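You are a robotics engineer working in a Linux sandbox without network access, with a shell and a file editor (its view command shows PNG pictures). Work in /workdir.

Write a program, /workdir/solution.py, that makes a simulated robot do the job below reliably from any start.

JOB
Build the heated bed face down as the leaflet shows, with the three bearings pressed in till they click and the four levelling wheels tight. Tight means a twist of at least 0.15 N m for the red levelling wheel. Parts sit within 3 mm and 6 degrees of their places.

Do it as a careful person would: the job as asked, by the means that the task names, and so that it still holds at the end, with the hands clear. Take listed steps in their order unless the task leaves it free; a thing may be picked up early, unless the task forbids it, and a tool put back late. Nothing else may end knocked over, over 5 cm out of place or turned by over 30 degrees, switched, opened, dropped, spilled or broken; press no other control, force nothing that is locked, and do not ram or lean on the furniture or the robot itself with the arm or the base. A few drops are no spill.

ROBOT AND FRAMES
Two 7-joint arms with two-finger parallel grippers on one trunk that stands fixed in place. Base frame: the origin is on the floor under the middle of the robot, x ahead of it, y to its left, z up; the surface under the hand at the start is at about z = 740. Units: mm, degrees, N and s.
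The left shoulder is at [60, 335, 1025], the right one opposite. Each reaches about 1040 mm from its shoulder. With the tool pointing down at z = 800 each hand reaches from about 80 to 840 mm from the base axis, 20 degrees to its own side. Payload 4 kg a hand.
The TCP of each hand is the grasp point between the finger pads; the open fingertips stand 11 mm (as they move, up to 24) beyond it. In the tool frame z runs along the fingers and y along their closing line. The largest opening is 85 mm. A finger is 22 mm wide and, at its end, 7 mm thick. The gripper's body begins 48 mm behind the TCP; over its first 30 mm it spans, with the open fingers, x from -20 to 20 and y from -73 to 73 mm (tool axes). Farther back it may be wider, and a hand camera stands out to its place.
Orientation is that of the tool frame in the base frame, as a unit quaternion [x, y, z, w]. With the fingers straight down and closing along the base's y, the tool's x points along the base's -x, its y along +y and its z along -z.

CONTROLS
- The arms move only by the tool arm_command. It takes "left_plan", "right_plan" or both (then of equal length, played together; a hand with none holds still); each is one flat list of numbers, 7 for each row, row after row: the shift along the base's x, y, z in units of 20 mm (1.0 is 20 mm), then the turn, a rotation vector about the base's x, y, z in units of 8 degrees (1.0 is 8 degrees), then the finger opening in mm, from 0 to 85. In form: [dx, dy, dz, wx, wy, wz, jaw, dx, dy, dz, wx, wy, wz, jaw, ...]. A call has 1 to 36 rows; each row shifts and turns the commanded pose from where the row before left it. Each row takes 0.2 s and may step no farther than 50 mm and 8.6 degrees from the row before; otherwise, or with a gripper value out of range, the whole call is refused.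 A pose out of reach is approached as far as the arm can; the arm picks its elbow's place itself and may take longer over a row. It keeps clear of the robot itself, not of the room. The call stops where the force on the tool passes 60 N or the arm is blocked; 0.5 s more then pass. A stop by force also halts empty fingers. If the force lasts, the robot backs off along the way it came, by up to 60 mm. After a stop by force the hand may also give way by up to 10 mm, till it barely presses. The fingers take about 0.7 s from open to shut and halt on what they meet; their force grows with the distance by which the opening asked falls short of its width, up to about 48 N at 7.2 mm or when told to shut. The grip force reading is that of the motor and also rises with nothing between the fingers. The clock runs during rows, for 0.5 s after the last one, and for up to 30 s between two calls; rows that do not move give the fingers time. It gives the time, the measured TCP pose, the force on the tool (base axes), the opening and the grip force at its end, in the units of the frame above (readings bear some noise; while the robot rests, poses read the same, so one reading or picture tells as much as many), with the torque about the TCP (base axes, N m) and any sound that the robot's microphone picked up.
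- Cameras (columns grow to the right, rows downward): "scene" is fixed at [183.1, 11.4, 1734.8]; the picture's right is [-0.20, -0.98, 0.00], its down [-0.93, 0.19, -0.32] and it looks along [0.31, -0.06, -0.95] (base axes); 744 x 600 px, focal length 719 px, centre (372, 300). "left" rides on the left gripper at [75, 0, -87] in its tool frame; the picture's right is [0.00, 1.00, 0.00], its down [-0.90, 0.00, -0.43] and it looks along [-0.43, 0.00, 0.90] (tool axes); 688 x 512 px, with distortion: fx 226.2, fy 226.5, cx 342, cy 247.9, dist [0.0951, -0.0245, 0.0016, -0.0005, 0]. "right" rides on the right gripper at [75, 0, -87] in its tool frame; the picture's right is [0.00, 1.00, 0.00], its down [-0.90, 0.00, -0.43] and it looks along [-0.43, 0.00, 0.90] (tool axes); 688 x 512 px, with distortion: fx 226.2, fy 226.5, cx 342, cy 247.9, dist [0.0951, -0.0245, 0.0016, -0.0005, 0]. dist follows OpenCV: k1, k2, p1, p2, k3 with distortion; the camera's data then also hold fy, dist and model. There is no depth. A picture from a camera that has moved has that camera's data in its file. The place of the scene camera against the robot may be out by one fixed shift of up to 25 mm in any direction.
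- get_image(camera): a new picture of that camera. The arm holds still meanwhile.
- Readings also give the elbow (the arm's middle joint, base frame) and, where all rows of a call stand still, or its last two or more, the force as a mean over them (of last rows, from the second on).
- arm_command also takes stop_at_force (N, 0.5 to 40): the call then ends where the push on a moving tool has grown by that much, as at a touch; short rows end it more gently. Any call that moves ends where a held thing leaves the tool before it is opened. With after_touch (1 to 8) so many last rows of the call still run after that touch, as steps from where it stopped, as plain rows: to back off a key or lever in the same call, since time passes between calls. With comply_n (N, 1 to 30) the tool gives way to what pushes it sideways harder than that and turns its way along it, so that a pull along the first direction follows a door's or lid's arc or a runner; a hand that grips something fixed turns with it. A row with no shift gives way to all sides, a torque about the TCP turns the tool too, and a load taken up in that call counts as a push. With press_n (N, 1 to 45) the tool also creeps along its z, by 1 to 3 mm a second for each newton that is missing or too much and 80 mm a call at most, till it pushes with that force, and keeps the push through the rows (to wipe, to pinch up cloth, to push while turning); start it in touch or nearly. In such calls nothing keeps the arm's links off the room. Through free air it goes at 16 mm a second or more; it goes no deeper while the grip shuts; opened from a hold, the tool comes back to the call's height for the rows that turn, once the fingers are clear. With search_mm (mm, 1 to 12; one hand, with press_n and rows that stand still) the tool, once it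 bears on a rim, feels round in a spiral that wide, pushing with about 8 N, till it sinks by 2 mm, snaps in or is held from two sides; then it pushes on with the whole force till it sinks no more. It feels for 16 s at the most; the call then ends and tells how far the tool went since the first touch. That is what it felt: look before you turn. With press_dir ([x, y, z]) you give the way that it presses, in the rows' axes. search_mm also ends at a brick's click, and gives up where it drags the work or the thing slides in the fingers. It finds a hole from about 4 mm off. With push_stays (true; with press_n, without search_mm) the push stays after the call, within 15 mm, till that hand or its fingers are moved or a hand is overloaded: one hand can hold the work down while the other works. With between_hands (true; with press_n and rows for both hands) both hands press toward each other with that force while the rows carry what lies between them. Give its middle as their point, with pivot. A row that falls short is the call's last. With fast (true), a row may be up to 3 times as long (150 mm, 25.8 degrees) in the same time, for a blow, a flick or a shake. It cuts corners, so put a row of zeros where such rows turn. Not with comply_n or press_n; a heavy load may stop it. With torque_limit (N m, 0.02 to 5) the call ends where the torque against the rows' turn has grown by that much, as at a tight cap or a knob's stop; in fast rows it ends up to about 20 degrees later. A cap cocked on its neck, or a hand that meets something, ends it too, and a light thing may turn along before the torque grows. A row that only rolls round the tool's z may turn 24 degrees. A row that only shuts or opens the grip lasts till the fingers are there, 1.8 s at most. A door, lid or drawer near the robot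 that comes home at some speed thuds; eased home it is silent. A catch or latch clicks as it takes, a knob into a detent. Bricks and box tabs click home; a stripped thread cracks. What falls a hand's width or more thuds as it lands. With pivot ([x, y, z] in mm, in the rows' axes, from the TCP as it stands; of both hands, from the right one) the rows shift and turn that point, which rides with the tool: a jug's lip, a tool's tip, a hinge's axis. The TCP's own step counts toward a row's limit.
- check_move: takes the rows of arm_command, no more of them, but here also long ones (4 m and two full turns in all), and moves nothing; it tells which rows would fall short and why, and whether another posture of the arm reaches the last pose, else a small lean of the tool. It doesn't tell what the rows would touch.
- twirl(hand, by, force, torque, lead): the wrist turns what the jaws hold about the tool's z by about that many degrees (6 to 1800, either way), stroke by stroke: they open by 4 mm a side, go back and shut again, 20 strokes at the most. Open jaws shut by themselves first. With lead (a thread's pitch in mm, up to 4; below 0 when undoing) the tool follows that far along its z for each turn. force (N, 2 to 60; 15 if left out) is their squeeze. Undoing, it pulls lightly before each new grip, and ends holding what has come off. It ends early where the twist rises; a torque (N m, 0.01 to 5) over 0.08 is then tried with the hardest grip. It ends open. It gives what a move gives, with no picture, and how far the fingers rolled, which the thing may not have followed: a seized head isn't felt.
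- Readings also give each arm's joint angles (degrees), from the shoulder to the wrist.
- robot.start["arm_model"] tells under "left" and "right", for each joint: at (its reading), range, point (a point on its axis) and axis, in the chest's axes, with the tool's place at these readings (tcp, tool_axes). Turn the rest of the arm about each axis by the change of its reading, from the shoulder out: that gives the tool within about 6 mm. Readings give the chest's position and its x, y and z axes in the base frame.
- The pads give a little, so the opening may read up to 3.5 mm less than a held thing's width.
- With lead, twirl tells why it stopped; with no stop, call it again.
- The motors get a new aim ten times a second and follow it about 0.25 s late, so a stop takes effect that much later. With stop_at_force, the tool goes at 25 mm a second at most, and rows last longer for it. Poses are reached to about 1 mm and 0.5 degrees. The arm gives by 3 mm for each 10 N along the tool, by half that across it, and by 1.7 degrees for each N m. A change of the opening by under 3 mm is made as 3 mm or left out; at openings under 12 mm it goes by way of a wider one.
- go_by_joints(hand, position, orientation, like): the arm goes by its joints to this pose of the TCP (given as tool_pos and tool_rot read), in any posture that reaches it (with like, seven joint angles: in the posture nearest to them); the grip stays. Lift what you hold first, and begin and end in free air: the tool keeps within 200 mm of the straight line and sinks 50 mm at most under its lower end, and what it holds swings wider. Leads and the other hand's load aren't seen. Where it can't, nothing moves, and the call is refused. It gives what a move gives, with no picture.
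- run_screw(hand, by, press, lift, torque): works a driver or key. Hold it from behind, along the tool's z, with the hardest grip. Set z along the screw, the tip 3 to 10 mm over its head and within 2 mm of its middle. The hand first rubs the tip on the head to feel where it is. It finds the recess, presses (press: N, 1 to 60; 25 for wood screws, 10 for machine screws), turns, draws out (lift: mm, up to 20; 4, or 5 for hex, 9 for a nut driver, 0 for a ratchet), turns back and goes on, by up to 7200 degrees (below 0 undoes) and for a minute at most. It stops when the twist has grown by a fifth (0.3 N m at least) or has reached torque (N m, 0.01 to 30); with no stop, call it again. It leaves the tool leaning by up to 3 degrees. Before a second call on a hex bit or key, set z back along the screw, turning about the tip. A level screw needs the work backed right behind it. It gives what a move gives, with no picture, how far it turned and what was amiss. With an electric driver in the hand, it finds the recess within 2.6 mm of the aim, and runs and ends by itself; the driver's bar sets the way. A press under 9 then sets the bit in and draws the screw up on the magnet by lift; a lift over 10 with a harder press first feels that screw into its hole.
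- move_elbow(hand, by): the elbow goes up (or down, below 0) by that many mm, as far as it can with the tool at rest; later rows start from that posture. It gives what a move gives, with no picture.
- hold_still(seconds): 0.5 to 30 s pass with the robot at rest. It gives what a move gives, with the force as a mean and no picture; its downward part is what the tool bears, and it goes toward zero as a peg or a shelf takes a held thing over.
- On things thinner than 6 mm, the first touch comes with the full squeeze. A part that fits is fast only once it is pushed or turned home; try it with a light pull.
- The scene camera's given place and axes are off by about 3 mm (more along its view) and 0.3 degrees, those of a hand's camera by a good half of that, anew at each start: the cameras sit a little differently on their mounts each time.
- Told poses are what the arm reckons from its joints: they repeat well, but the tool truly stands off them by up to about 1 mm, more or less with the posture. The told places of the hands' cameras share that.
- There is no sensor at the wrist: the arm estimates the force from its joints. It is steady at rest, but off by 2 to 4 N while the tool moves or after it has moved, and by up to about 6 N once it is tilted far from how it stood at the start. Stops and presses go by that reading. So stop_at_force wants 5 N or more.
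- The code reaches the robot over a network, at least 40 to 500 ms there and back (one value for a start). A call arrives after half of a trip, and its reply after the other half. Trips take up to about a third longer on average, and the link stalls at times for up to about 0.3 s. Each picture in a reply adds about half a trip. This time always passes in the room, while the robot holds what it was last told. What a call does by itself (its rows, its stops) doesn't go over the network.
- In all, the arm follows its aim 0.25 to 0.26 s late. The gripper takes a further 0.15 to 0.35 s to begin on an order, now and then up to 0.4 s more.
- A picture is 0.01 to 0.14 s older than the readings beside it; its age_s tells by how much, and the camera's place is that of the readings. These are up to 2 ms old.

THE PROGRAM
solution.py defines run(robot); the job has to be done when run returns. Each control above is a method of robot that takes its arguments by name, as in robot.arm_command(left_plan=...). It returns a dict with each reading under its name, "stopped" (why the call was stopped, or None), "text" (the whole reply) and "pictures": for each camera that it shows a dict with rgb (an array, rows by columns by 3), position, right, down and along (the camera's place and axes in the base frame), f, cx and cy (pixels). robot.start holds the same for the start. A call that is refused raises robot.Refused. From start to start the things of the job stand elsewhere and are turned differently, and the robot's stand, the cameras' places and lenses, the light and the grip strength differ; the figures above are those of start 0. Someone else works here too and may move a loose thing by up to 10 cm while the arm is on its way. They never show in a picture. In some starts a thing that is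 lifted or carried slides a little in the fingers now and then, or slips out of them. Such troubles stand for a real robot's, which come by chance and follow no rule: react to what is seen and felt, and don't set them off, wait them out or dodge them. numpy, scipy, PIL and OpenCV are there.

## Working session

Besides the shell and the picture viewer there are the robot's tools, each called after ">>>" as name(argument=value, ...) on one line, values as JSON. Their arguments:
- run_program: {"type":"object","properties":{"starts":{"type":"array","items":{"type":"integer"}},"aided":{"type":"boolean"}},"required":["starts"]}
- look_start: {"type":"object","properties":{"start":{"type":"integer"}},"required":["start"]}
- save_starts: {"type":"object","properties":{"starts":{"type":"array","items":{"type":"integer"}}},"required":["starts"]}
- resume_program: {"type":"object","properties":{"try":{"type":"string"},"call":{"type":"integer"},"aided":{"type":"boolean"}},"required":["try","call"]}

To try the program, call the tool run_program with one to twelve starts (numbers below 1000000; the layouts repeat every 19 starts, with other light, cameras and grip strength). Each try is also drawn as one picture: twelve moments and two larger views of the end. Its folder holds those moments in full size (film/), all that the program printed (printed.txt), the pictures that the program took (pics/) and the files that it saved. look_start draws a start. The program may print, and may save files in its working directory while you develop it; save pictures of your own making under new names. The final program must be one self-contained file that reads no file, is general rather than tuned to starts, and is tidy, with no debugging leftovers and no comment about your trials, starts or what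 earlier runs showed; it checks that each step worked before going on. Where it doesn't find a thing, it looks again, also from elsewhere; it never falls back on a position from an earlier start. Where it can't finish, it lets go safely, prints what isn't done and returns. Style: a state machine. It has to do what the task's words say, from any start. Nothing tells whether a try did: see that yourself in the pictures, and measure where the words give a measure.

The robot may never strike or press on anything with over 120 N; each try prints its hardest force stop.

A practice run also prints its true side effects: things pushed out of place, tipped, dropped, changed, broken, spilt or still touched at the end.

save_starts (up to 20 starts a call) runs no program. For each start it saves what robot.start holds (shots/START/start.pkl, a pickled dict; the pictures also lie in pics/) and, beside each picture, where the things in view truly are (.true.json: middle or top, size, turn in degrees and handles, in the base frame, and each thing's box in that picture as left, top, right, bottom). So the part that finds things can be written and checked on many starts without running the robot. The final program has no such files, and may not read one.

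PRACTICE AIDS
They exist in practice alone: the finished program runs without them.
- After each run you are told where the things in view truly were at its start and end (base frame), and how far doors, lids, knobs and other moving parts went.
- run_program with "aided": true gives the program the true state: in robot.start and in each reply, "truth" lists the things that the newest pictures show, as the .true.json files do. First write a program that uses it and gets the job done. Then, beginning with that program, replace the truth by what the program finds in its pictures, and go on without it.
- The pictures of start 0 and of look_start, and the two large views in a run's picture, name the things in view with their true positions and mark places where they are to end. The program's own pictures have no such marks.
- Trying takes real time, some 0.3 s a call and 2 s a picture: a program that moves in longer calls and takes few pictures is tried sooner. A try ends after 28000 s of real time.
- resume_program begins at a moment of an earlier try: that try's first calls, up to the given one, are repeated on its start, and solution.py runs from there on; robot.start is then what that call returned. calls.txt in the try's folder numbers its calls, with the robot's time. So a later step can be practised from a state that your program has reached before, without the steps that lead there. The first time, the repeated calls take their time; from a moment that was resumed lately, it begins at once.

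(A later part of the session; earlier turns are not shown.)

```bash
cd /workdir/dev; cat p6_plan.py p7_hands.py
```

```text
# ---------------------------------------------------------------- choosing grasps and places

RIGHTING_LEANS = (-20.0, 55.0)


class Grasp:
    """A way to take a part: the tool's yaw against the part's, a lean about the fingers' closing line, a slide
    along the part, a skew that the closing fingers take out by turning the part, and another grip than its usual one."""

    def __init__(self, shape, yaw, lean=0.0, along=0.0, skew=0.0, grip=None):
        self.shape, self.yaw, self.lean, self.along, self.skew = shape, yaw, lean, along, skew
        self.grip = grip or shape.grip
        self.opening = 85.0 if skew else self.grip.opening
        self.awkwardness = abs(lean - RIGHTING_LEANS[0] * shape.tipped) / 8 + abs(along) / 15 + abs(skew) / 6

    def stance(self, arm, pose):
        yaw = (pose.yaw if self.shape.period else 0.0) + self.yaw
        lean = turn(self.lean * heading(yaw + self.skew + 90))
        tip = spin(pose.yaw) @ self.grip.tip + self.along * heading(yaw)
        tip[2] = max(tip[2], 2 + 11 * abs(np.sin(np.radians(self.lean))))
        tool = Pose(tip + lean @ UP * finger_reach(self.grip.width), lean @ spin(yaw + self.skew) @ TOOL_DOWN)
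        return arm.stance_for(Pose(pose.p, turn(pose.lean)) * tool)


def all_grasps(shape, leaning):
    if shape is WHEEL_UPTURNED:
        return [Grasp(shape, yaw, RIGHTING_LEANS[1] - 88, 6.0) for yaw in shape.grip.turns]
    if shape.tipped:
        return [Grasp(shape, yaw, lean, -4.0) for yaw in shape.grip.turns for lean in (0, -10, -20, -30)]
    leans = (0, 10, -10, 17, -17, 24, -24, 30, -30, 36, -36) if leaning else (0,)
    slides = (0, 15, -15, 30, -30) if leaning and shape is PAD else (0,)
    skews = (0, 15, -15, 28, -28, 40, -40) if leaning and shape is PAD else (0,)
    grasps = [Grasp(shape, *way) for way in itertools.product(shape.grip.turns, leans, slides, skews)]
    if leaning and shape is BEARING:
        grasps += [Grasp(shape, yaw, along=along, grip=BEARING_CROSSWISE)
                   for yaw in BEARING_CROSSWISE.turns for along in (0, 7, -7)]
    return grasps


def stance_cost(bench, relief, arm, stance, opening):
    """How ill a stance suits: near other things, off the mat, or at the end of the arm's reach."""
    if not arm.can_take(stance):
        return np.inf
    points = stance.pose(gripper_points(round(opening)))
    clearance, cells = relief.clearance(points), cell_index(points)
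    foreign = (bench.foreign[cells] * ramp(points[:, 2] - BENCH, 90, 40)).max()
    return (6 * ramp(clearance, 4, 0) + ramp(clearance, 14, 0) + bench.off_mat[cells].max() / 50 + 3 * foreign
            + 6 * ramp(points[:, 2].min() - BENCH, 0, -3) + 1.5 * ramp(arm.spare_reach(stance.p, stance.lean), 35, 5))


def ranked_grasps(bench, arm, thing, leaning=False):
    """The grasps by which this arm can take the thing, with their costs, the best first."""
    relief = bench.relief(without=thing)
    ranked = []
    for grasp in all_grasps(thing.shape, leaning):
        stance = grasp.stance(arm, thing.pose)
        cost = stance_cost(bench, relief, arm, stance, grasp.opening) + grasp.awkwardness
        cost += sum(2 * ramp(abs(wrap(stance.yaw - yaw, period)), period / 3, 15)
                    for yaw in thing.blocked_yaws for period in (180, 360))
        behind = thing.shape is BRACKET and grasp.yaw < 0
        ranked.append((cost + abs(stance.yaw - arm.aim.yaw) / 600 + 1.5 * behind, grasp))
    return sorted((entry for entry in ranked if entry[0] < np.inf), key=lambda entry: entry[0])


def landing(arm, held, target, angle):
    """The stance that brings a held part to the target, turned by the angle about its own upright axis."""
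    return arm.stance_for(target * Pose([0, 0, 0], spin(angle)) * held.inverse())


def best_landing(bench, relief, arm, shape, held, seat):
    """The cost and angle of the best landing on a seat; the camera should see as much of the plate as it can."""
    options = []
    for angle in shape.turns():
        stance = landing(arm, held, bench.plate.pose * seat.place, angle)
        cost = stance_cost(bench, relief, arm, stance, shape.grip.width + 8)
        options.append((cost + apart(stance.pose(CAMERA_AT), bench.plate.pose.p) / 60, angle))
    return min(options)


def best_delivery(bench, arms, seats):
    """The cheapest way to take a loose part straight to one of the seats: (arm, thing, grasp, seat), or None."""
    relief, options = bench.relief(), []
    # A bearing that is out of its tray comes first: it may roll, or lie in a holder.
    things = [thing for thing in bench.loose(BEARING) if thing.base is None and seats[0].shape is BEARING] or bench.loose()
    for arm in arms:
        for thing in things:
            fitting = [seat for seat in seats if seat.shape is thing.shape]
            for cost, grasp in ranked_grasps(bench, arm, thing)[:2 if thing.shape.period else 1] if fitting else []:
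                held = grasp.stance(arm, thing.pose).pose.inverse() * thing.pose
                for seat in fitting:
                    shared = all(other.spare_reach(bench.plate.pose(seat.place.p)) > 10 for other in arms)
                    total = cost + best_landing(bench, relief, arm, thing.shape, held, seat)[0] + arm.parked + 2 * shared
                    options.append((total, (arm, thing, grasp, seat)))
    cost, delivery = min(options, key=lambda option: option[0], default=(np.inf, None))
    return delivery if cost < np.inf else None


def setting_down(thing, yaw):
    """The tool's pose that sets its load down on the hub: level, or swung upright if it had tipped over."""
    R = spin(yaw) @ thing.place.R.T
    if thing.shape.tipped:
        R = turn(RIGHTING_LEANS[1] * heading(yaw + 90)) @ spin(yaw) @ TOOL_DOWN
    load = thing.place(np.vstack(thing.shape.bodies)) @ R.T
    return Pose(HUB - at_height(load.mean(0), load[:, 2].min()), R)


def free_spot(bench, arms, arm, keep_free):
    """The stance at which the arm can set its load down on free mat, in reach of a hand that can fit it."""
    thing, relief, opening = arm.load, bench.relief(), round(arm.load.shape.grip.opening)
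    taken = footprints([body for other in bench.things + [bench.plate] if other is not thing for body in other.bodies()])
    room = distance_from(taken | footprints(keep_free) | ~bench.mat)
    seats = [bench.plate.pose(seat.place.p) for seat in bench.open_seats(SEATS) if seat.shape is thing.shape.upright]
    served = {other: sum(other.spare_reach(seat) > 10 for seat in seats) / max(len(seats), 1) for other in arms}
    spots = HUB + list(itertools.product(np.arange(-200, 201, 10.0), np.arange(-300, 301, 10.0), [0.0]))
    spots = np.array([spot for spot in spots if arm.spare_reach(spot) > 25])
    unhandy = [4 * (1 - max(served[other] for other in arms if other.spare_reach(spot) > 25)) + apart(spot, thing.pose.p) / 150
               for spot in spots]
    outward, (row, column), options = unit((spots - arm.shoulder) * [1, 1, 0]), cell_index(HUB), []
    for yaw in range(0, 360, 15):
        tool = setting_down(thing, yaw)
        solids = [tool(thing.place(body)) for body in thing.shape.bodies] + [tool(solid) for solid in gripper_solids(opening)]
        shadow = footprints([solid for solid in solids if solid[:, 2].min() < BENCH + 15])
        margins = cv2.erode(room, shadow[row - 55:row + 56, column - 55:column + 56].astype(np.uint8))[cell_index(spots)]
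        # The wrist takes the steep lean of a righting only sideways.
        lengthwise = thing.shape.tipped * ramp(abs(outward @ heading(yaw)), 0.2, 0.6)
        costs = unhandy + 4 * ramp(margins, 22, 2) + 12 * (margins < 2) + 20 * lengthwise
        for k in np.argsort(costs)[:12]:
            stance = arm.stance_for(tool.moved(spots[k] - HUB))
            cost = costs[k] + stance_cost(bench, relief, arm, stance, opening) + abs(stance.yaw - arm.aim.yaw) / 200
            options.append((cost, stance))
    cost, stance = min(options, key=lambda option: option[0])
    dbg('  spot cost', cost)
    if cost == np.inf:
        raise Setback("there is no free spot on the mat")
    return stance


def in_the_way(bench, goal):
    """The loose things that the plate would meet on its way to the goal, or lie too close to there."""
    sweep = np.vstack([plate_zone(pose, 7)[0] for pose in (bench.plate.pose, goal)])
    zones = [outline_of(zone) for zone in [sweep] + plate_zone(goal, 14)]
    outlines = {thing: outline_of(np.vstack(thing.bodies())) for thing in bench.loose() if thing.base is None}
    return [thing for thing, shape in outlines.items() if any(cv2.intersectConvexConvex(shape, zone)[0] > 1 for zone in zones)]


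def holding_stance(arm, plate, out, swing, flip, lean):
    """Shut fingertips on the middle of the plate's edge that faces out, the hand leaning away from the plate."""
    away = plate.yaw + out + swing
    tilt = turn(lean * heading(away + 90))
    tip = plate((60.5 + abs(swing) / 10) * heading(out) + (PLATE_TOP + 7 * np.sin(np.radians(lean))) * UP)
    return arm.stance_for(Pose(tip + tilt @ UP * finger_reach(0), tilt @ spin(away + flip) @ TOOL_DOWN))


def best_holding(bench, relief, arms, plate, seat, current=None):
    """The cost and the way (hand and stance) of holding the plate while the other hand turns this seat's wheel."""
    wheel, options = plate(seat.place.p), []
    for (holder, worker), *way in itertools.product((arms, arms[::-1]), (0, 90, 180, 270), (0, 25, -25), (90, -90), (30, 22)):
        out, swing, _, lean = way
        if worker.spare_reach(wheel) > 5 and heading(out) @ seat.place.p < 0:
            stance = holding_stance(holder, plate, *way)
            one = np.linspace(stance.pose([0, 0, -WRIST_BACK]), holder.shoulder, 30)[:, :2]
            gap = np.linalg.norm(one[:, None] - np.linspace(wheel, worker.shoulder, 30)[:, :2], axis=2).min()
            cost = (stance_cost(bench, relief, holder, stance, 0) + 8 * ramp(gap, 260, 120)
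                    + ramp(worker.spare_reach(wheel), 25, 5) + 0.3 * (lean < 30) + abs(swing) / 60)
            options.append((cost - ((holder, *way) == current), (holder, *way)))
    return min(options, key=lambda option: option[0], default=(np.inf, None))


def workplace(bench, arms):
    """Where the plate is best worked on: all its seats in reach, and few parts to be moved or handed over."""
    plate, options = bench.plate.pose, []
    takers = {thing: [arm for arm in arms if arm.spare_reach(thing.pose.p) > 10]
              or [max(arms, key=lambda arm: arm.spare_reach(thing.pose.p))] for thing in bench.loose() if thing.shape is not TRAY}
    spots = [plate.p] + [HUB + offset for offset in itertools.product(range(-70, 101, 10), range(-120, 141, 10), [0])]
    for spot in spots:
        goal = Pose(spot, plate.R)
        spare = {seat: {arm: arm.spare_reach(goal(seat.place(seat.shape.grip.tip))) for arm in arms} for seat in SEATS}
        if min(max(reach.values()) for reach in spare.values()) < 25:
            continue
        cost = apart(spot, plate.p) / 200 + 0.5 * (spot is not spots[0])
        for thing, hands in takers.items():
            seats = [seat for seat in SEATS if seat.shape is thing.shape]
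            strain = np.mean([ramp(max(spare[seat][arm] for arm in hands), 30, 12) for seat in seats])
            cost += strain * {BEARING: 4, CARRIAGE: 4}.get(thing.shape, 1)
        cost += sum({TRAY: 50, CARRIAGE: 4}.get(thing.shape, 1) for thing in in_the_way(bench, goal))
        options.append((cost, goal))
    relief, least, best = Relief([body for tray in bench.loose(TRAY) for body in tray.bodies()]), np.inf, plate
    for cost, goal in sorted(options, key=lambda option: option[0])[:60]:
        if cost < least:
            cost += max(best_holding(bench, relief, arms, goal, seat)[0] for seat in WHEEL_SEATS)
            least, best = (cost, goal) if cost < least else (least, best)
    return best


# ---------------------------------------------------------------- what the hands can do

SQUEEZE = 8.0
WHEEL_OPENING = 50.0
WHEEL_TWIST = 0.36
STROKE = 319.0
LEAST_RUN_DOWN = 800.0
BRACKET_TAIL = np.array([0.0, 37.0, 9.0])
PROBES = [np.zeros(3)] * 2 + [radius * heading(angle) for radius, first, step in ((0.8, 0, 60), (1.6, 0, 45))
                              for angle in sorted(np.arange(first, 360, step), key=lambda a: a % 180)]
BEARING_PROBES = [np.array([across, along, 0.0]) for across, along in
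                  ((0, 0), (0, 0), (0, 1.2), (0, -1.2), (1.4, 0), (-1.4, 0), (0, 1.6), (0, -1.6), (3, 0), (-3, 0), (0, 0))]


class Moved(Exception):
    """A thing is not where it was planned for; the step has to be planned anew."""


def inward(stance, arm):
    """The nearest stance over the middle of the mat, where the hand can turn without meeting anything tall."""
    offset = at_height(stance.p - HUB, 0)
    p = stance.p - offset * max(0.0, 1 - HUB_RADIUS / max(np.linalg.norm(offset), 1.0))
    return Stance(p, np.clip(stance.yaw, *arm.yaw_range(p)), stance.lean)


class Hands:
    """The two arms and the moves that they make on the bench."""

    def __init__(self, robot, bench):
        self.robot, self.bench = robot, bench
        self.arms = [Arm(robot, "left"), Arm(robot, "right")]
        self.holder = self.holding = None

    def other(self, arm):
        return self.arms[arm is self.arms[0]]

    # ---- getting about

    def move(self, arm, *goals, **options):
        """Like Arm.move, but a load that has left the fingers is a setback."""
        arrived = arm.move(*goals, **options)
        if arm.load and (arm.width < arm.jaw + 2.5 or "left the tool" in str(arm.reply["stopped"])):
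            self.give_up(arm, arm.load, "slipped out of the fingers")
        return arrived

    def give_up(self, arm, thing, why):
        """Opens the fingers on a thing that has to be looked for again."""
        arm.load = None
        thing.lose()
        arm.grip(max(arm.jaw, arm.width + 12))
        raise Setback(f"the {thing.shape.name} {why}")

    def go(self, arm, *goals, **options):
        if not self.move(arm, *goals, **options):
            raise Setback(f"the {arm.name} arm was stopped on its way")

    def rise(self, arm, jaw=None):
        """Lifts to travelling height. After a push the arm's aim lies under the tool, which takes a second lift."""
        top = arm.aim.at(max(arm.aim.p[2], CRUISE))
        if not self.move(arm, top, step=20, jaw=jaw):
            self.go(arm, top, step=20)

    def travel(self, arm, goal, jaw=None):
        """Lifts clear of everything, crosses by the middle of the mat and comes down to the goal."""
        if self.other(arm) is not self.holder:
            self.park(self.other(arm))
        arm.parked = False
        self.cross(arm, goal, jaw)

    def cross(self, arm, goal, jaw=None):
        if arm.aim.p[2] < CRUISE - 3:
            self.rise(arm)
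        start, above = arm.aim, goal.at(max(goal.p[2], CRUISE))
        path = [above]
        if apart(start.p, goal.p) > 130 or abs(start.yaw - goal.yaw) > 25:
            path = [inward(start, arm), inward(above, arm), above]
< truncated lines 273-474 >
...te, []
        relief = Relief([body for thing in self.bench.loose() for body in thing.bodies()])
        height = (28 if self.bench.fitted else 9) + finger_reach(5)
        bare = [screw for screw, seat in zip(SCREWS, WHEEL_SEATS) if seat not in self.bench.fitted]
        for arm, screw, yaw in itertools.product(self.arms, bare, range(0, 360, 30)):
            ends = [arm.stance_for(Pose(pose(screw) + height * UP, spin(yaw) @ TOOL_DOWN)) for pose in (plate.pose, goal)]
            cost = sum(stance_cost(self.bench, relief, arm, stance, 26) for stance in ends) + abs(ends[0].yaw - ends[1].yaw)
            ahead = np.dot(unit(plate.pose(screw) - plate.pose.p), unit(goal.p - plate.pose.p))
            cost += 0.5 * arm.parked + apart(ends[0].pose(CAMERA_AT), plate.pose.p) / 100 - ahead
            options.append((cost, arm, screw, ends[0]))
        cost, arm, screw, stance = min(options, key=lambda option: option[0])
        if cost == np.inf:
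            raise Setback("no hand reaches a screw of the plate")
        dbg('DRAG', arm.name, screw, stance.p, stance.yaw, 'to', goal.p)
        self.travel(arm, stance.at(CRUISE), jaw=26)
        pose = self.see_plate(arm, arm.look())
        if apart(pose(screw), stance.p) > 12:
            raise Moved(PLATE.name)
        stance = Stance(at_height(pose(screw), stance.p[2]), stance.yaw)
        self.go(arm, stance.at(CRUISE))
        self.go(arm, stance, step=5, stop_at_force=10)
        arm.grip(0)
        self.move(arm, Stance(at_height(goal(screw), stance.p[2]), stance.yaw), step=5, stop_at_force=12)
        plate.place = plate.place.moved(at_height(arm.measured.p - stance.p, 0))
        arm.grip(22)
        self.rise(arm)
        self.see_plate(arm, arm.look())

    # ---- fitting parts

    def follow_load(self, arm, view):
        """A load may slide down in the fingers; the picture tells by how much since it was gripped."""
        thing = arm.load
        believed, thing.place = thing.place, arm.as_gripped
        seen, support = self.see_load(arm, view, (0.05, 0.3, 3, 0.01, 0.01, 0.01))
        slide = (seen.p - arm.as_gripped.p) * UP * (support > 0.5 and seen.p[2] - arm.as_gripped.p[2] > 1.3)
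        dbg('  slide', seen.p - arm.as_gripped.p, 'sup %.2f' % support, 'TAKEN' * bool(slide.any()))
        thing.place, arm.as_gripped = believed.moved(slide), arm.as_gripped.moved(slide)
        if thing.shape is CARRIAGE:
            thing.place, _ = self.see_load(arm, view, (1, 1, 1, 1, 1, 1))

    def bring_in(self, arm, seat):
        """Lowers the load onto its seat, feeling round for the way in. A bearing may ride on a lip or an end wall of its
        holder: each step that brings it lower is kept, and from a lip it rolls the last bit by itself."""
        thing, clicks = arm.load, arm.clicks
        cost, angle = best_landing(self.bench, self.bench.relief(), arm, thing.shape, thing.place, seat)
        if cost == np.inf:
            raise Moved(PLATE.name)
        goal = landing(arm, thing.place, self.bench.plate.pose * seat.place, angle)
        hover = max(seat.rise + 5, 14)
        probes, enough = (BEARING_PROBES, 1.4) if thing.shape is BEARING else (PROBES, max(seat.rise - 6, 1.7))
        centre, lowest = np.zeros(3), np.inf
        self.travel(arm, goal.shifted(hover * UP))
        for probe in probes:
            view = arm.look()
            if thing.shape is not BEARING:
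                self.follow_load(arm, view)
            goal = landing(arm, thing.place, self.bench.see_seat(view, self.see_plate(arm, view), seat), angle)
            if np.linalg.norm(goal.p + hover * UP - arm.aim.p) > 6:
                if not arm.can_take(goal):
                    raise Moved(PLATE.name)
                self.travel(arm, goal.shifted(hover * UP))
                continue
            self.steer(arm, goal.shifted(spin(goal.yaw) @ (centre + probe) + (seat.rise + 1.5) * UP))
            miss = arm.measured.p - goal.p  # dbg(
            if self.move(arm, arm.aim.at(goal.p[2] + max(seat.rise - 4, 0)), step=1, stop_at_force=6) and seat.rise > 4:
                self.move(arm, arm.aim.at(goal.p[2]), step=3, stop_at_force=8)
            dbg('  probe', probe[:2], 'miss', miss[:2], (arm.measured.p - goal.p)[:2], 'left %.2f of %.1f' % (arm.measured.p[2] - goal.p[2], seat.rise), 'F', arm.force)
            left = arm.measured.p[2] - goal.p[2]
            if left < (4.6 if probe is BEARING_PROBES[-1] else enough) or arm.clicks > clicks:
                return
            if thing.shape is BEARING and left < lowest - 0.6:
                centre, lowest = centre + probe, left
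            self.go(arm, arm.aim.at(goal.p[2] + hover), step=10)
        raise Setback(f"the {thing.shape.name} does not find its seat")

    def ease_off(self, arm):
        """After a push the arm's aim lies deep under the tool; one long lift takes that back."""
        arm.move(arm.aim.shifted(44 * UP))
        arm.aim = arm.measured

    def press_bearing(self, arm, seat):
        """Presses a bearing that lies in its holder; tells whether it clicked.

        The arm yields outward under load, so the push leans inward.
        """
        clicks, over = arm.clicks, self.bench.plate.pose * seat.place
        stances = [arm.stance_for(Pose(over.p + (BEARING.height + finger_reach(0)) * UP, spin(over.yaw + yaw) @ TOOL_DOWN))
                   for yaw in BEARING.grip.turns]
        stance = min(stances, key=lambda stance: abs(stance.yaw - arm.aim.yaw))
        self.travel(arm, stance.shifted(8 * UP), jaw=0)
        self.move(arm, stance.shifted(-2 * UP), step=2, stop_at_force=6)
        dbg('  tips touch', arm.measured.p - stance.p)
        way = unit(0.13 * unit(at_height(arm.shoulder - stance.p, 0)) - UP)
        for force in (36, 45):
            if arm.clicks == clicks:
                self.move(arm, arm.aim, rest=5, press_n=force, press_dir=way.tolist())
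                dbg('  press', force, arm.measured.p - stance.p, arm.force)
        if arm.clicks == clicks:
            arm.move(arm.aim.shifted(-3 * UP), step=1, rest=3)
        self.ease_off(arm)
        self.rise(arm, jaw=40)
        return arm.clicks > clicks

    def inspect(self, arm):
        """A picture from over where the hand is, and the plate's pose in it."""
        self.rise(arm)
        self.go(arm, self.lookout(arm, arm.aim))
        view = arm.look()
        return view, self.see_plate(arm, view)

    def fit_part(self, arm, seat):
        """Puts the load on its seat, lets go and checks that it sits there."""
        dbg('FIT', seat.shape.name, seat.place.p, arm.name)
        clicks = arm.clicks
        self.bring_in(arm, seat)
        self.bench.fitted[seat] = self.release(arm, self.bench.plate, self.bench.plate.pose * seat.place)
        view, plate = self.inspect(arm)
        if seat.shape is BEARING:
            done = arm.clicks > clicks or self.press_bearing(arm, seat)
            dbg('  clicked', done)
        else:
            done = sits(view, seat.shape, plate * seat.place)
        if not done:
            self.give_up(arm, self.bench.fitted.pop(seat), "does not sit in its place")

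    def fell_home(self, thing):
        """Whether a thing that was astray lies on a seat of its own; if so, it counts as fitted. A pad may ride on a rib."""
        for seat in self.bench.open_seats([seat for seat in SEATS if seat.shape is not PAD]):
            offset = (self.bench.plate.pose * seat.place).inverse() * thing.pose
            skew = abs(wrap(offset.yaw, seat.shape.period)) if seat.shape.period else 0.0
            if seat.shape is thing.shape and np.all(np.abs(offset.p) < (1.8, 1.8, 3)) and skew < 5 and not thing.pose.lean.any():
                arm = max(self.arms, key=lambda arm: min(arm.spare_reach(thing.pose.p), 30) - 10 * arm.parked)
                if seat.shape is not BEARING or self.press_bearing(arm, seat):
                    self.bench.fitted[seat], thing.astray = thing, False
                    thing.rest_on(self.bench.plate, self.bench.plate.pose * seat.place)
                    return True
        return False

    def bracket_skew(self, arm):
        """How far the bracket is turned about its screw, seen with the camera over its tail."""
        seat = self.bench.plate.pose * BRACKET_SEAT.place
        stance = arm.stance_for(Pose(at_height(seat.p, CRUISE), spin(seat.yaw - 90) @ TOOL_DOWN))
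        low, high = arm.yaw_range(stance.p)
        self.travel(arm, Stance(stance.p, np.clip(stance.yaw, low + 8, high - 8)), jaw=70)
        view = arm.look()
        seat = self.see_plate(arm, view) * BRACKET_SEAT.place
        bracket = self.bench.fitted[BRACKET_SEAT]
        hidden = self.bench.masked(view, [thing for thing in self.bench.fitted.values() if thing is not bracket])
        skew = max(range(-30, 121, 3), key=lambda yaw: colour_match(view, BRACKET, seat.moved(by=yaw * UP), hidden)[0])
        sighting = fit(view, BRACKET, seat.moved(by=skew * UP), (0.5, 0.5, 0.3, 0.01, 0.01, 5), hidden=hidden)
        dbg('  bracket', skew, wrap(sighting.pose.yaw - seat.yaw), (seat.inverse() * sighting.pose).p, sighting.support, sighting.count, sighting.spread[5], [t['yaw'] for t in self.robot.truth or [] if 'plate' in t['name'] or 'bracket' in t['name']])
        if sighting.support < 0.4:
            raise Setback("the cable bracket is not to be seen")
        bracket.place = BRACKET_SEAT.place.moved(by=wrap(sighting.pose.yaw - seat.yaw) * UP)
        return bracket.place.yaw

    def swing_bracket(self, arm):
        """Pinches the bracket's tail and swings it about its screw until it is square to the plate."""
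        now, square = self.bench.fitted[BRACKET_SEAT].pose, self.bench.plate.pose * BRACKET_SEAT.place
        grips = [Pose(BRACKET_TAIL + finger_reach(20) * UP, spin(yaw) @ TOOL_DOWN) for yaw in BRACKET.grip.turns]
        skews = np.linspace(wrap(now.yaw - square.yaw), 0, 6)
        paths = [[arm.stance_for(square.moved(by=skew * UP) * grip) for skew in skews] for grip in grips]
        paths = [path for path in paths if all(map(arm.can_take, path)) and abs(path[0].yaw - path[-1].yaw) < 180]
        if not paths:
            raise Setback("no hand reaches the cable bracket")
        path = min(paths, key=lambda path: abs(path[0].yaw - arm.aim.yaw))
        self.travel(arm, path[0].shifted(36 * UP), jaw=32)
        self.go(arm, path[0], step=4, stop_at_force=8)
        arm.grip(15)
        self.move(arm, *path[1:], step=3, stop_at_force=10)
        arm.grip(30)
        self.rise(arm)

    # ---- tightening

    def hold_plate(self, arm, *way):
        """Pins the plate to the mat, so that it does not spin with a wheel."""
        self.let_plate_go()
        plate = self.bench.plate
        yaw = holding_stance(arm, plate.pose, *way).yaw
        self.travel(arm, self.lookout(arm, Stance(plate.pose.p, np.clip(yaw, *arm.yaw_range(plate.pose.p)))), jaw=60)
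        self.see_plate(arm, arm.look())
        stance = holding_stance(arm, plate.pose, *way)
        if not arm.can_take(stance):
            raise Moved(PLATE.name)
        dbg('HOLD', arm.name, way, stance.p, stance.yaw)
        self.travel(arm, stance.shifted(12 * UP), jaw=0)
        self.move(arm, stance.shifted(-6 * UP), step=1.5, stop_at_force=6)
        dbg('  touch', arm.measured.p - stance.p)
        if abs(arm.measured.p[2] - stance.p[2]) > 4.5:
            raise Setback("the holding hand did not find the plate")
        self.holder, self.holding = arm, (arm, *way)
        self.move(arm, arm.aim, rest=4, press_n=11, press_dir=[0, 0, -1], push_stays=True)

    def let_plate_go(self):
        if self.holder:
            arm = self.holder
            self.park(self.other(arm))
            self.holder = self.holding = None
            self.ease_off(arm)

    def grip_wheel(self, arm, jaw):
        if arm.grip(jaw) < WHEEL.grip.width - 3.5:
            arm.grip(WHEEL_OPENING)
            raise Setback("the fingers did not close on the wheel")
        return arm.width

    def pull_tight(self, arm):
        """Turns the wheel on in small steps with the hardest grip, till the twist rises or the fingers ride up its
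        knurls. The twist reading wanders, so only what falls away on letting go tells whether the wheel is tight."""
        arm.roll(-8)
        idle, narrowest = arm.twist, self.grip_wheel(arm, 0)
        for _ in range(10):
            arm.roll(-5)
            narrowest = min(narrowest, arm.width)
            riding = arm.width > narrowest + 0.6
            dbg('    twist', round(arm.twist - idle, 2), arm.width)
            if riding or arm.twist - idle > WHEEL_TWIST:
                break
        loaded = arm.twist
        arm.grip(WHEEL_OPENING)
        dbg('  pulled', round(loaded - idle, 2), round(loaded - arm.twist, 2), riding)
        return loaded - arm.twist > (0.3 if riding else 0.78) * WHEEL_TWIST

    def reach_round_wheel(self, arm, seat):
        """Brings the open fingers round a wheel, with the wrist wound back for a full stroke."""
        wheel = self.bench.fitted[seat]
        yaw = arm.yaw_range(wheel.pose.p)[1] - 8
        self.travel(arm, self.lookout(arm, Stance(wheel.pose.p, yaw)), jaw=WHEEL_OPENING)
        view = arm.look()
        sighting = judged(view, WHEEL, wheel.pose, view.hidden)
        dbg('TURN', seat.place.p, arm.name, sighting.pose.p - wheel.pose.p, sighting.merit)
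        if sighting.merit < 0.5 or apart(sighting.pose.p, wheel.pose.p) > 8:
            raise Setback("the wheel is not where it was")
        top = Stance(at_height(sighting.pose.p, BENCH + 33 + finger_reach(WHEEL.grip.width)), yaw)
        self.go(arm, top.at(CRUISE))
        self.steer(arm, top.shifted(14 * UP))
        self.go(arm, top, step=3, stop_at_force=8)
        return top

    def tighten_wheel(self, arm, seat):
        """Runs a wheel down its screw in long strokes of the wrist and pulls it tight; a second pull has to bear that out."""
        wheel, top = self.bench.fitted[seat], self.reach_round_wheel(arm, seat)
        for _ in range(12):
            width = self.grip_wheel(arm, WHEEL.grip.width - 5)
            free = arm.roll(top.yaw - STROKE - arm.aim.yaw, lead=1.5, torque_limit=0.3) and abs(arm.width - width) < 0.3
            wheel.turned += top.yaw - arm.measured.yaw
            dbg('  stroke', round(top.yaw - arm.measured.yaw), arm.force, arm.twist)
            arm.grip(WHEEL_OPENING)
            arm.roll(top.yaw - arm.aim.yaw)
            self.steer(arm, top)
            seated = not free and wheel.turned > LEAST_RUN_DOWN
            if seated and self.pull_tight(arm) and (self.pull_tight(arm) or self.pull_tight(arm)):
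                wheel.place = Pose(at_height(seat.place.p, WHEEL_SEATED))
                return
        raise Setback("the wheel does not come tight")

    def loosen_wheel(self, arm, seat):
        self.reach_round_wheel(arm, seat)
        arm.roll(-150)
        self.grip_wheel(arm, WHEEL.grip.width - SQUEEZE)
        arm.roll(150)
        arm.grip(WHEEL_OPENING)
        self.rise(arm)
```

```bash
cd /workdir/dev; sed -n 75,285p p7_hands.py
```

```text
        start, above = arm.aim, goal.at(max(goal.p[2], CRUISE))
        path = [above]
        if apart(start.p, goal.p) > 130 or abs(start.yaw - goal.yaw) > 25:
            path = [inward(start, arm), inward(above, arm), above]
        self.go(arm, *path, jaw=jaw)
        if goal.p[2] < above.p[2]:
            self.go(arm, goal, step=15)

    def parking(self, arm):
        return Stance([400.0, 420.0 * arm.side, 1060.0], 30.0 * arm.side)

    def park(self, arm):
        goal = self.parking(arm)
        if not arm.parked and not arm.contorted:
            self.cross(arm, goal)
        if arm.contorted:
            self.move(arm, arm.aim.at(goal.p[2]), Stance(goal.p, arm.aim.yaw))
            arm.unwind(goal)
        arm.parked = True

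    def steer(self, arm, goal):
        """Brings the tool over the goal as closely as the arm can."""
        self.go(arm, goal, step=10)
        for _ in range(3):
            miss = at_height(arm.measured.p - goal.p, 0)
            if np.linalg.norm(miss) < 0.35:
                break
            self.go(arm, arm.aim.shifted(-miss))

    def lookout(self, arm, stance):
        """Above the stance, with the camera as nearly over that place as the arm and the room allow."""
        for shift in (50, 25):
            above = stance.at(CRUISE).shifted(heading(stance.yaw) * shift)
            if not stance.lean.round().any() and arm.can_take(above) and self.bench.off_mat[cell_index(above.p)] < 10:
                return above
        return stance.at(CRUISE)

    # ---- looking

    def see_plate(self, arm, view):
        """The plate's pose as this hand sees it; if it is not found, the hand looks again from higher up."""
        for height in (0, 60, 130):
            if height:
                self.go(arm, inward(arm.aim.at(CRUISE + height), arm))
                view = arm.look()
            hidden = view.hidden
            if self.holder and self.holder is not arm:
                hidden = hidden | view.cover([self.holder.pose(solid) for solid in gripper_solids(0.0)], 4)
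            pose = self.bench.see_plate(view, hidden)
            if pose:
                return pose
        raise Setback("the plate is not to be seen")

    def find(self, arm, thing):
        """Looks at a loose thing from where the hand is, and from higher up if it is not there."""
        subject, before, low = thing.base or thing, thing.pose, arm.aim
        for height in (0, 110):
            if height:
                self.go(arm, inward(arm.aim.at(CRUISE + height), arm))
            view = arm.look()
            self.bench.observe(view)
            if subject.seen_in is view:
                dbg('  found', thing.shape.name, thing.pose.p, 'shift', thing.pose.p - before.p, 'yaw %.1f' % thing.pose.yaw)
                turned = abs(wrap(thing.pose.yaw - before.yaw)) if thing.shape.period else 0.0
                if apart(thing.pose.p, before.p) > 12 or turned > 10:
                    raise Moved(thing.shape.name)
                if height:
                    self.go(arm, low)
                return
        if subject is thing:
            thing.lose()
        raise Setback(f"the {subject.shape.name} is not where it was")

    def over_mat(self, arm, stance):
        """The stance, drawn toward the hub as far as the arm's reach and the mat's edge ask."""
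        for part in np.linspace(0, 1, 16):
            nearer = stance.shifted(part * at_height(HUB - stance.p, 0))
            if arm.can_take(nearer) and self.bench.off_mat[cell_index(nearer.p)] < 10:
                break
        return nearer

    def look_from_all_sides(self, site, height):
        tours = []
        for arm in self.arms:
            for yaw in np.linspace(*arm.yaw_range(site), 14)[1:-1]:
                wished = [Stance(at_height(site + ahead * heading(yaw) + aside * heading(yaw + 90), CRUISE + height), yaw)
                          for ahead, aside in np.array([(-60, 70), (-60, -70), (55, -60), (55, 60)]) * (1 + height / 250) + (60, 0)]
                tour = [self.over_mat(arm, stance) for stance in wished]
                cost = sum(apart(a.p, b.p) for a, b in zip(wished, tour)) + abs(yaw - arm.aim.yaw) / 4 + 60 * arm.parked
                tours.append((cost if all(map(arm.can_take, tour)) else np.inf, arm, tour))
        _, arm, tour = min(tours, key=lambda option: option[0])
        self.travel(arm, tour[0], jaw=85)
        views = [arm.look()]
        for stance in tour[1:]:
            self.go(arm, stance)
            views.append(arm.look())
        return views

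    def locate(self, thing):
        """Looks for a thing that is astray, first from high up and then closely; tells whether it was found."""
        shape = thing.shape.upright
        site = thing.pose.p + 120 * (thing.searches > 1) * heading(137 * thing.searches)
        for height, radius, least in ((110, 200, 0.15), (0, 28, 0.2)):
            views = self.look_from_all_sides(site, height)
            for view in views[:2] if apart(site, self.bench.plate.pose.p) < 150 else []:
                self.bench.see_plate(view)
            finds = self.bench.silhouettes(views, shape).finds(site, radius, self.bench.homes(shape))
            finds = [(merit * thing.odds(pose.p), rest, pose) for merit, rest, pose in finds if merit > least]
            dbg('LOCATE', thing.shape.name, height, site, 'match %.2f' % max([f[0] for f in finds], default=0), [(t['centre'], t['yaw'], t['tilt']) for t in self.robot.truth or [] if thing.shape.name in t['name']])
            if not finds:
                thing.searches += 1
                thing.missed_at += [site] * (height == 0)
                return False
            _, rest, pose = max(finds, key=lambda find: find[0])
            site = rest.middle(pose)
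        if np.linalg.norm(pose.lean) < 8:
            # An upright wheel stands on its boss, which lifts its disc by 3 mm.
            if rest is WHEEL and site[2] - self.bench.floor(site) < WHEEL.height / 2 - 1.5:
                rest = WHEEL_UPTURNED
            dbg('  located', rest.name, site, 'tipped', rest.tipped)
            pose = Pose(site - spin(pose.yaw) @ (rest.low + rest.high) / 2, spin(pose.yaw))
            pose = pose.levelled(BENCH if site[2] - rest.height / 2 < BENCH + 2 else pose.p[2])
        thing.shape, thing.searches = rest, 0
        thing.rest_on(None, pose)
        return True

    def see_load(self, arm, view, freedom):
        """The load's place in the tool's frame, as fitted to the picture."""
        sighting = fit(view, arm.load.shape, view.tool * arm.load.place, freedom, (4, 3, 2, 1.5), frame=view.tool.R)
        return view.tool.inverse() * sighting.pose, sighting.support

    # ---- taking and leaving

    def pick(self, arm, thing, grasp, exactly=True):
        shape = thing.shape
        dbg('PICK', shape.name, arm.name, thing.pose.p, 'lean', thing.pose.lean, 'grasp', grasp.yaw, grasp.lean, grasp.along, grasp.skew)
        self.travel(arm, self.lookout(arm, grasp.stance(arm, thing.pose)), jaw=grasp.opening)
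        if not thing.astray and (shape is not BEARING or thing.base):
            self.find(arm, thing)
        stance = grasp.stance(arm, thing.pose)
        self.go(arm, stance.at(max(stance.p[2] + 30, BENCH + 68)), step=25)
        self.move(arm, stance, step=5, stop_at_force=10)
        if arm.measured.p[2] - stance.p[2] > (max(2.5, shape.height - grasp.grip.tip[2] - 6) if thing.astray else 2.5):
            thing.blocked_yaws.append(stance.yaw)
            self.give_up(arm, thing, "cannot be reached round")
        widest = grasp.opening - 4 if grasp.skew or thing.astray else grasp.grip.width + 2.5
        if not grasp.grip.width - 4.5 < arm.grip(grasp.grip.width - SQUEEZE) < widest:
            dbg('  width', arm.width)
            thing.missed_at.append(thing.pose.p)
            self.give_up(arm, thing, "is not between the fingers")
        arm.load, thing.missed_at, thing.blocked_yaws = thing, [], []
        thing.rest_on(arm, thing.pose)
        if shape is BEARING:
            thing.place.p[1] = 0.0
        elif exactly:
            self.see_grip(arm, arm.look())
        self.rise(arm)

    def see_grip(self, arm, view):
        """Closing fingers centre and straighten a part; along them, the look from above still has a say."""
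        thing = arm.load
        seen, support = self.see_load(arm, view, (1.5, 2, 0.01, 0.01, 0.01, 3 if thing.shape.period else 0.01))
        dbg('  grip w', arm.width, 'held', thing.place.p, seen.p, 'turn', turn_vector(seen.R @ thing.place.R.T), 'sup %.2f' % support)
        if abs(seen.p[0] - thing.place.p[0]) > 3.0 or support < 0.25:
            self.give_up(arm, thing, "does not sit well in the fingers")
        arm.as_gripped = seen
        thing.place = Pose([0.3 * thing.place.p[0] + 0.7 * seen.p[0], seen.p[1], thing.place.p[2]], seen.R)

    def release(self, arm, base, pose, by=8.0):
        thing, arm.load = arm.load, None
        arm.grip(max(arm.width, thing.shape.grip.width) + by)
        thing.rest_on(base, pose)
        return thing

    def put_down(self, arm, keep_free):
        """Sets the load down on free mat. One that had tipped over rocks upright when it is let go, and a bearing may
        roll, so these are looked for again. An upturned wheel is righted in two quarter turns."""
        stance = free_spot(self.bench, self.arms, arm, keep_free)
        dbg('PUT DOWN', arm.load.shape.name, stance.p, stance.yaw, stance.lean)
        self.travel(arm, stance.shifted(24 * UP))
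        if self.move(arm, stance.shifted(8 * UP), step=5, stop_at_force=8):
            self.move(arm, stance.shifted(-3 * UP), step=2, stop_at_force=6)
        dbg('  down', arm.measured.p - stance.p, arm.reply[arm.name + '_joint angles'])
        shape, middle = arm.load.shape, arm.load.shape.middle(arm.load.pose)
        thing = self.release(arm, None, arm.load.pose.levelled(BENCH), by=12)
        thing.astray = thing.astray and shape is WHEEL
        if shape.tipped or shape is BEARING:
            thing.lose()
        self.rise(arm)
        if shape is WHEEL_UPTURNED:
            thing.shape, thing.place = WHEEL_ON_RIM, Pose(at_height(middle, BENCH), spin(stance.yaw))
            self.set_aside(thing, keep_free)

    def set_aside(self, thing, keep_free):
        """Carries a thing that is in the way, or out of upright reach, to a better spot."""
        options = [(cost + 0.5 * arm.parked, arm, grasp) for arm in self.arms
                   for cost, grasp in ranked_grasps(self.bench, arm, thing, leaning=True)[:1]]
        if not options:
            raise Setback(f"no hand reaches the {thing.shape.name}")
        _, arm, grasp = min(options, key=lambda option: option[0])
        self.pick(arm, thing, grasp, exactly=False)
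        self.put_down(arm, keep_free)

    def drag_plate(self, goal):
        """Pinches one of the plate's screws and slides the plate over the mat."""
        plate, options = self.bench.plate, []
        relief = Relief([body for thing in self.bench.loose() for body in thing.bodies()])
        height = (28 if self.bench.fitted else 9) + finger_reach(5)
        bare = [screw for screw, seat in zip(SCREWS, WHEEL_SEATS) if seat not in self.bench.fitted]
        for arm, screw, yaw in itertools.product(self.arms, bare, range(0, 360, 30)):
            ends = [arm.stance_for(Pose(pose(screw) + height * UP, spin(yaw) @ TOOL_DOWN)) for pose in (plate.pose, goal)]
```

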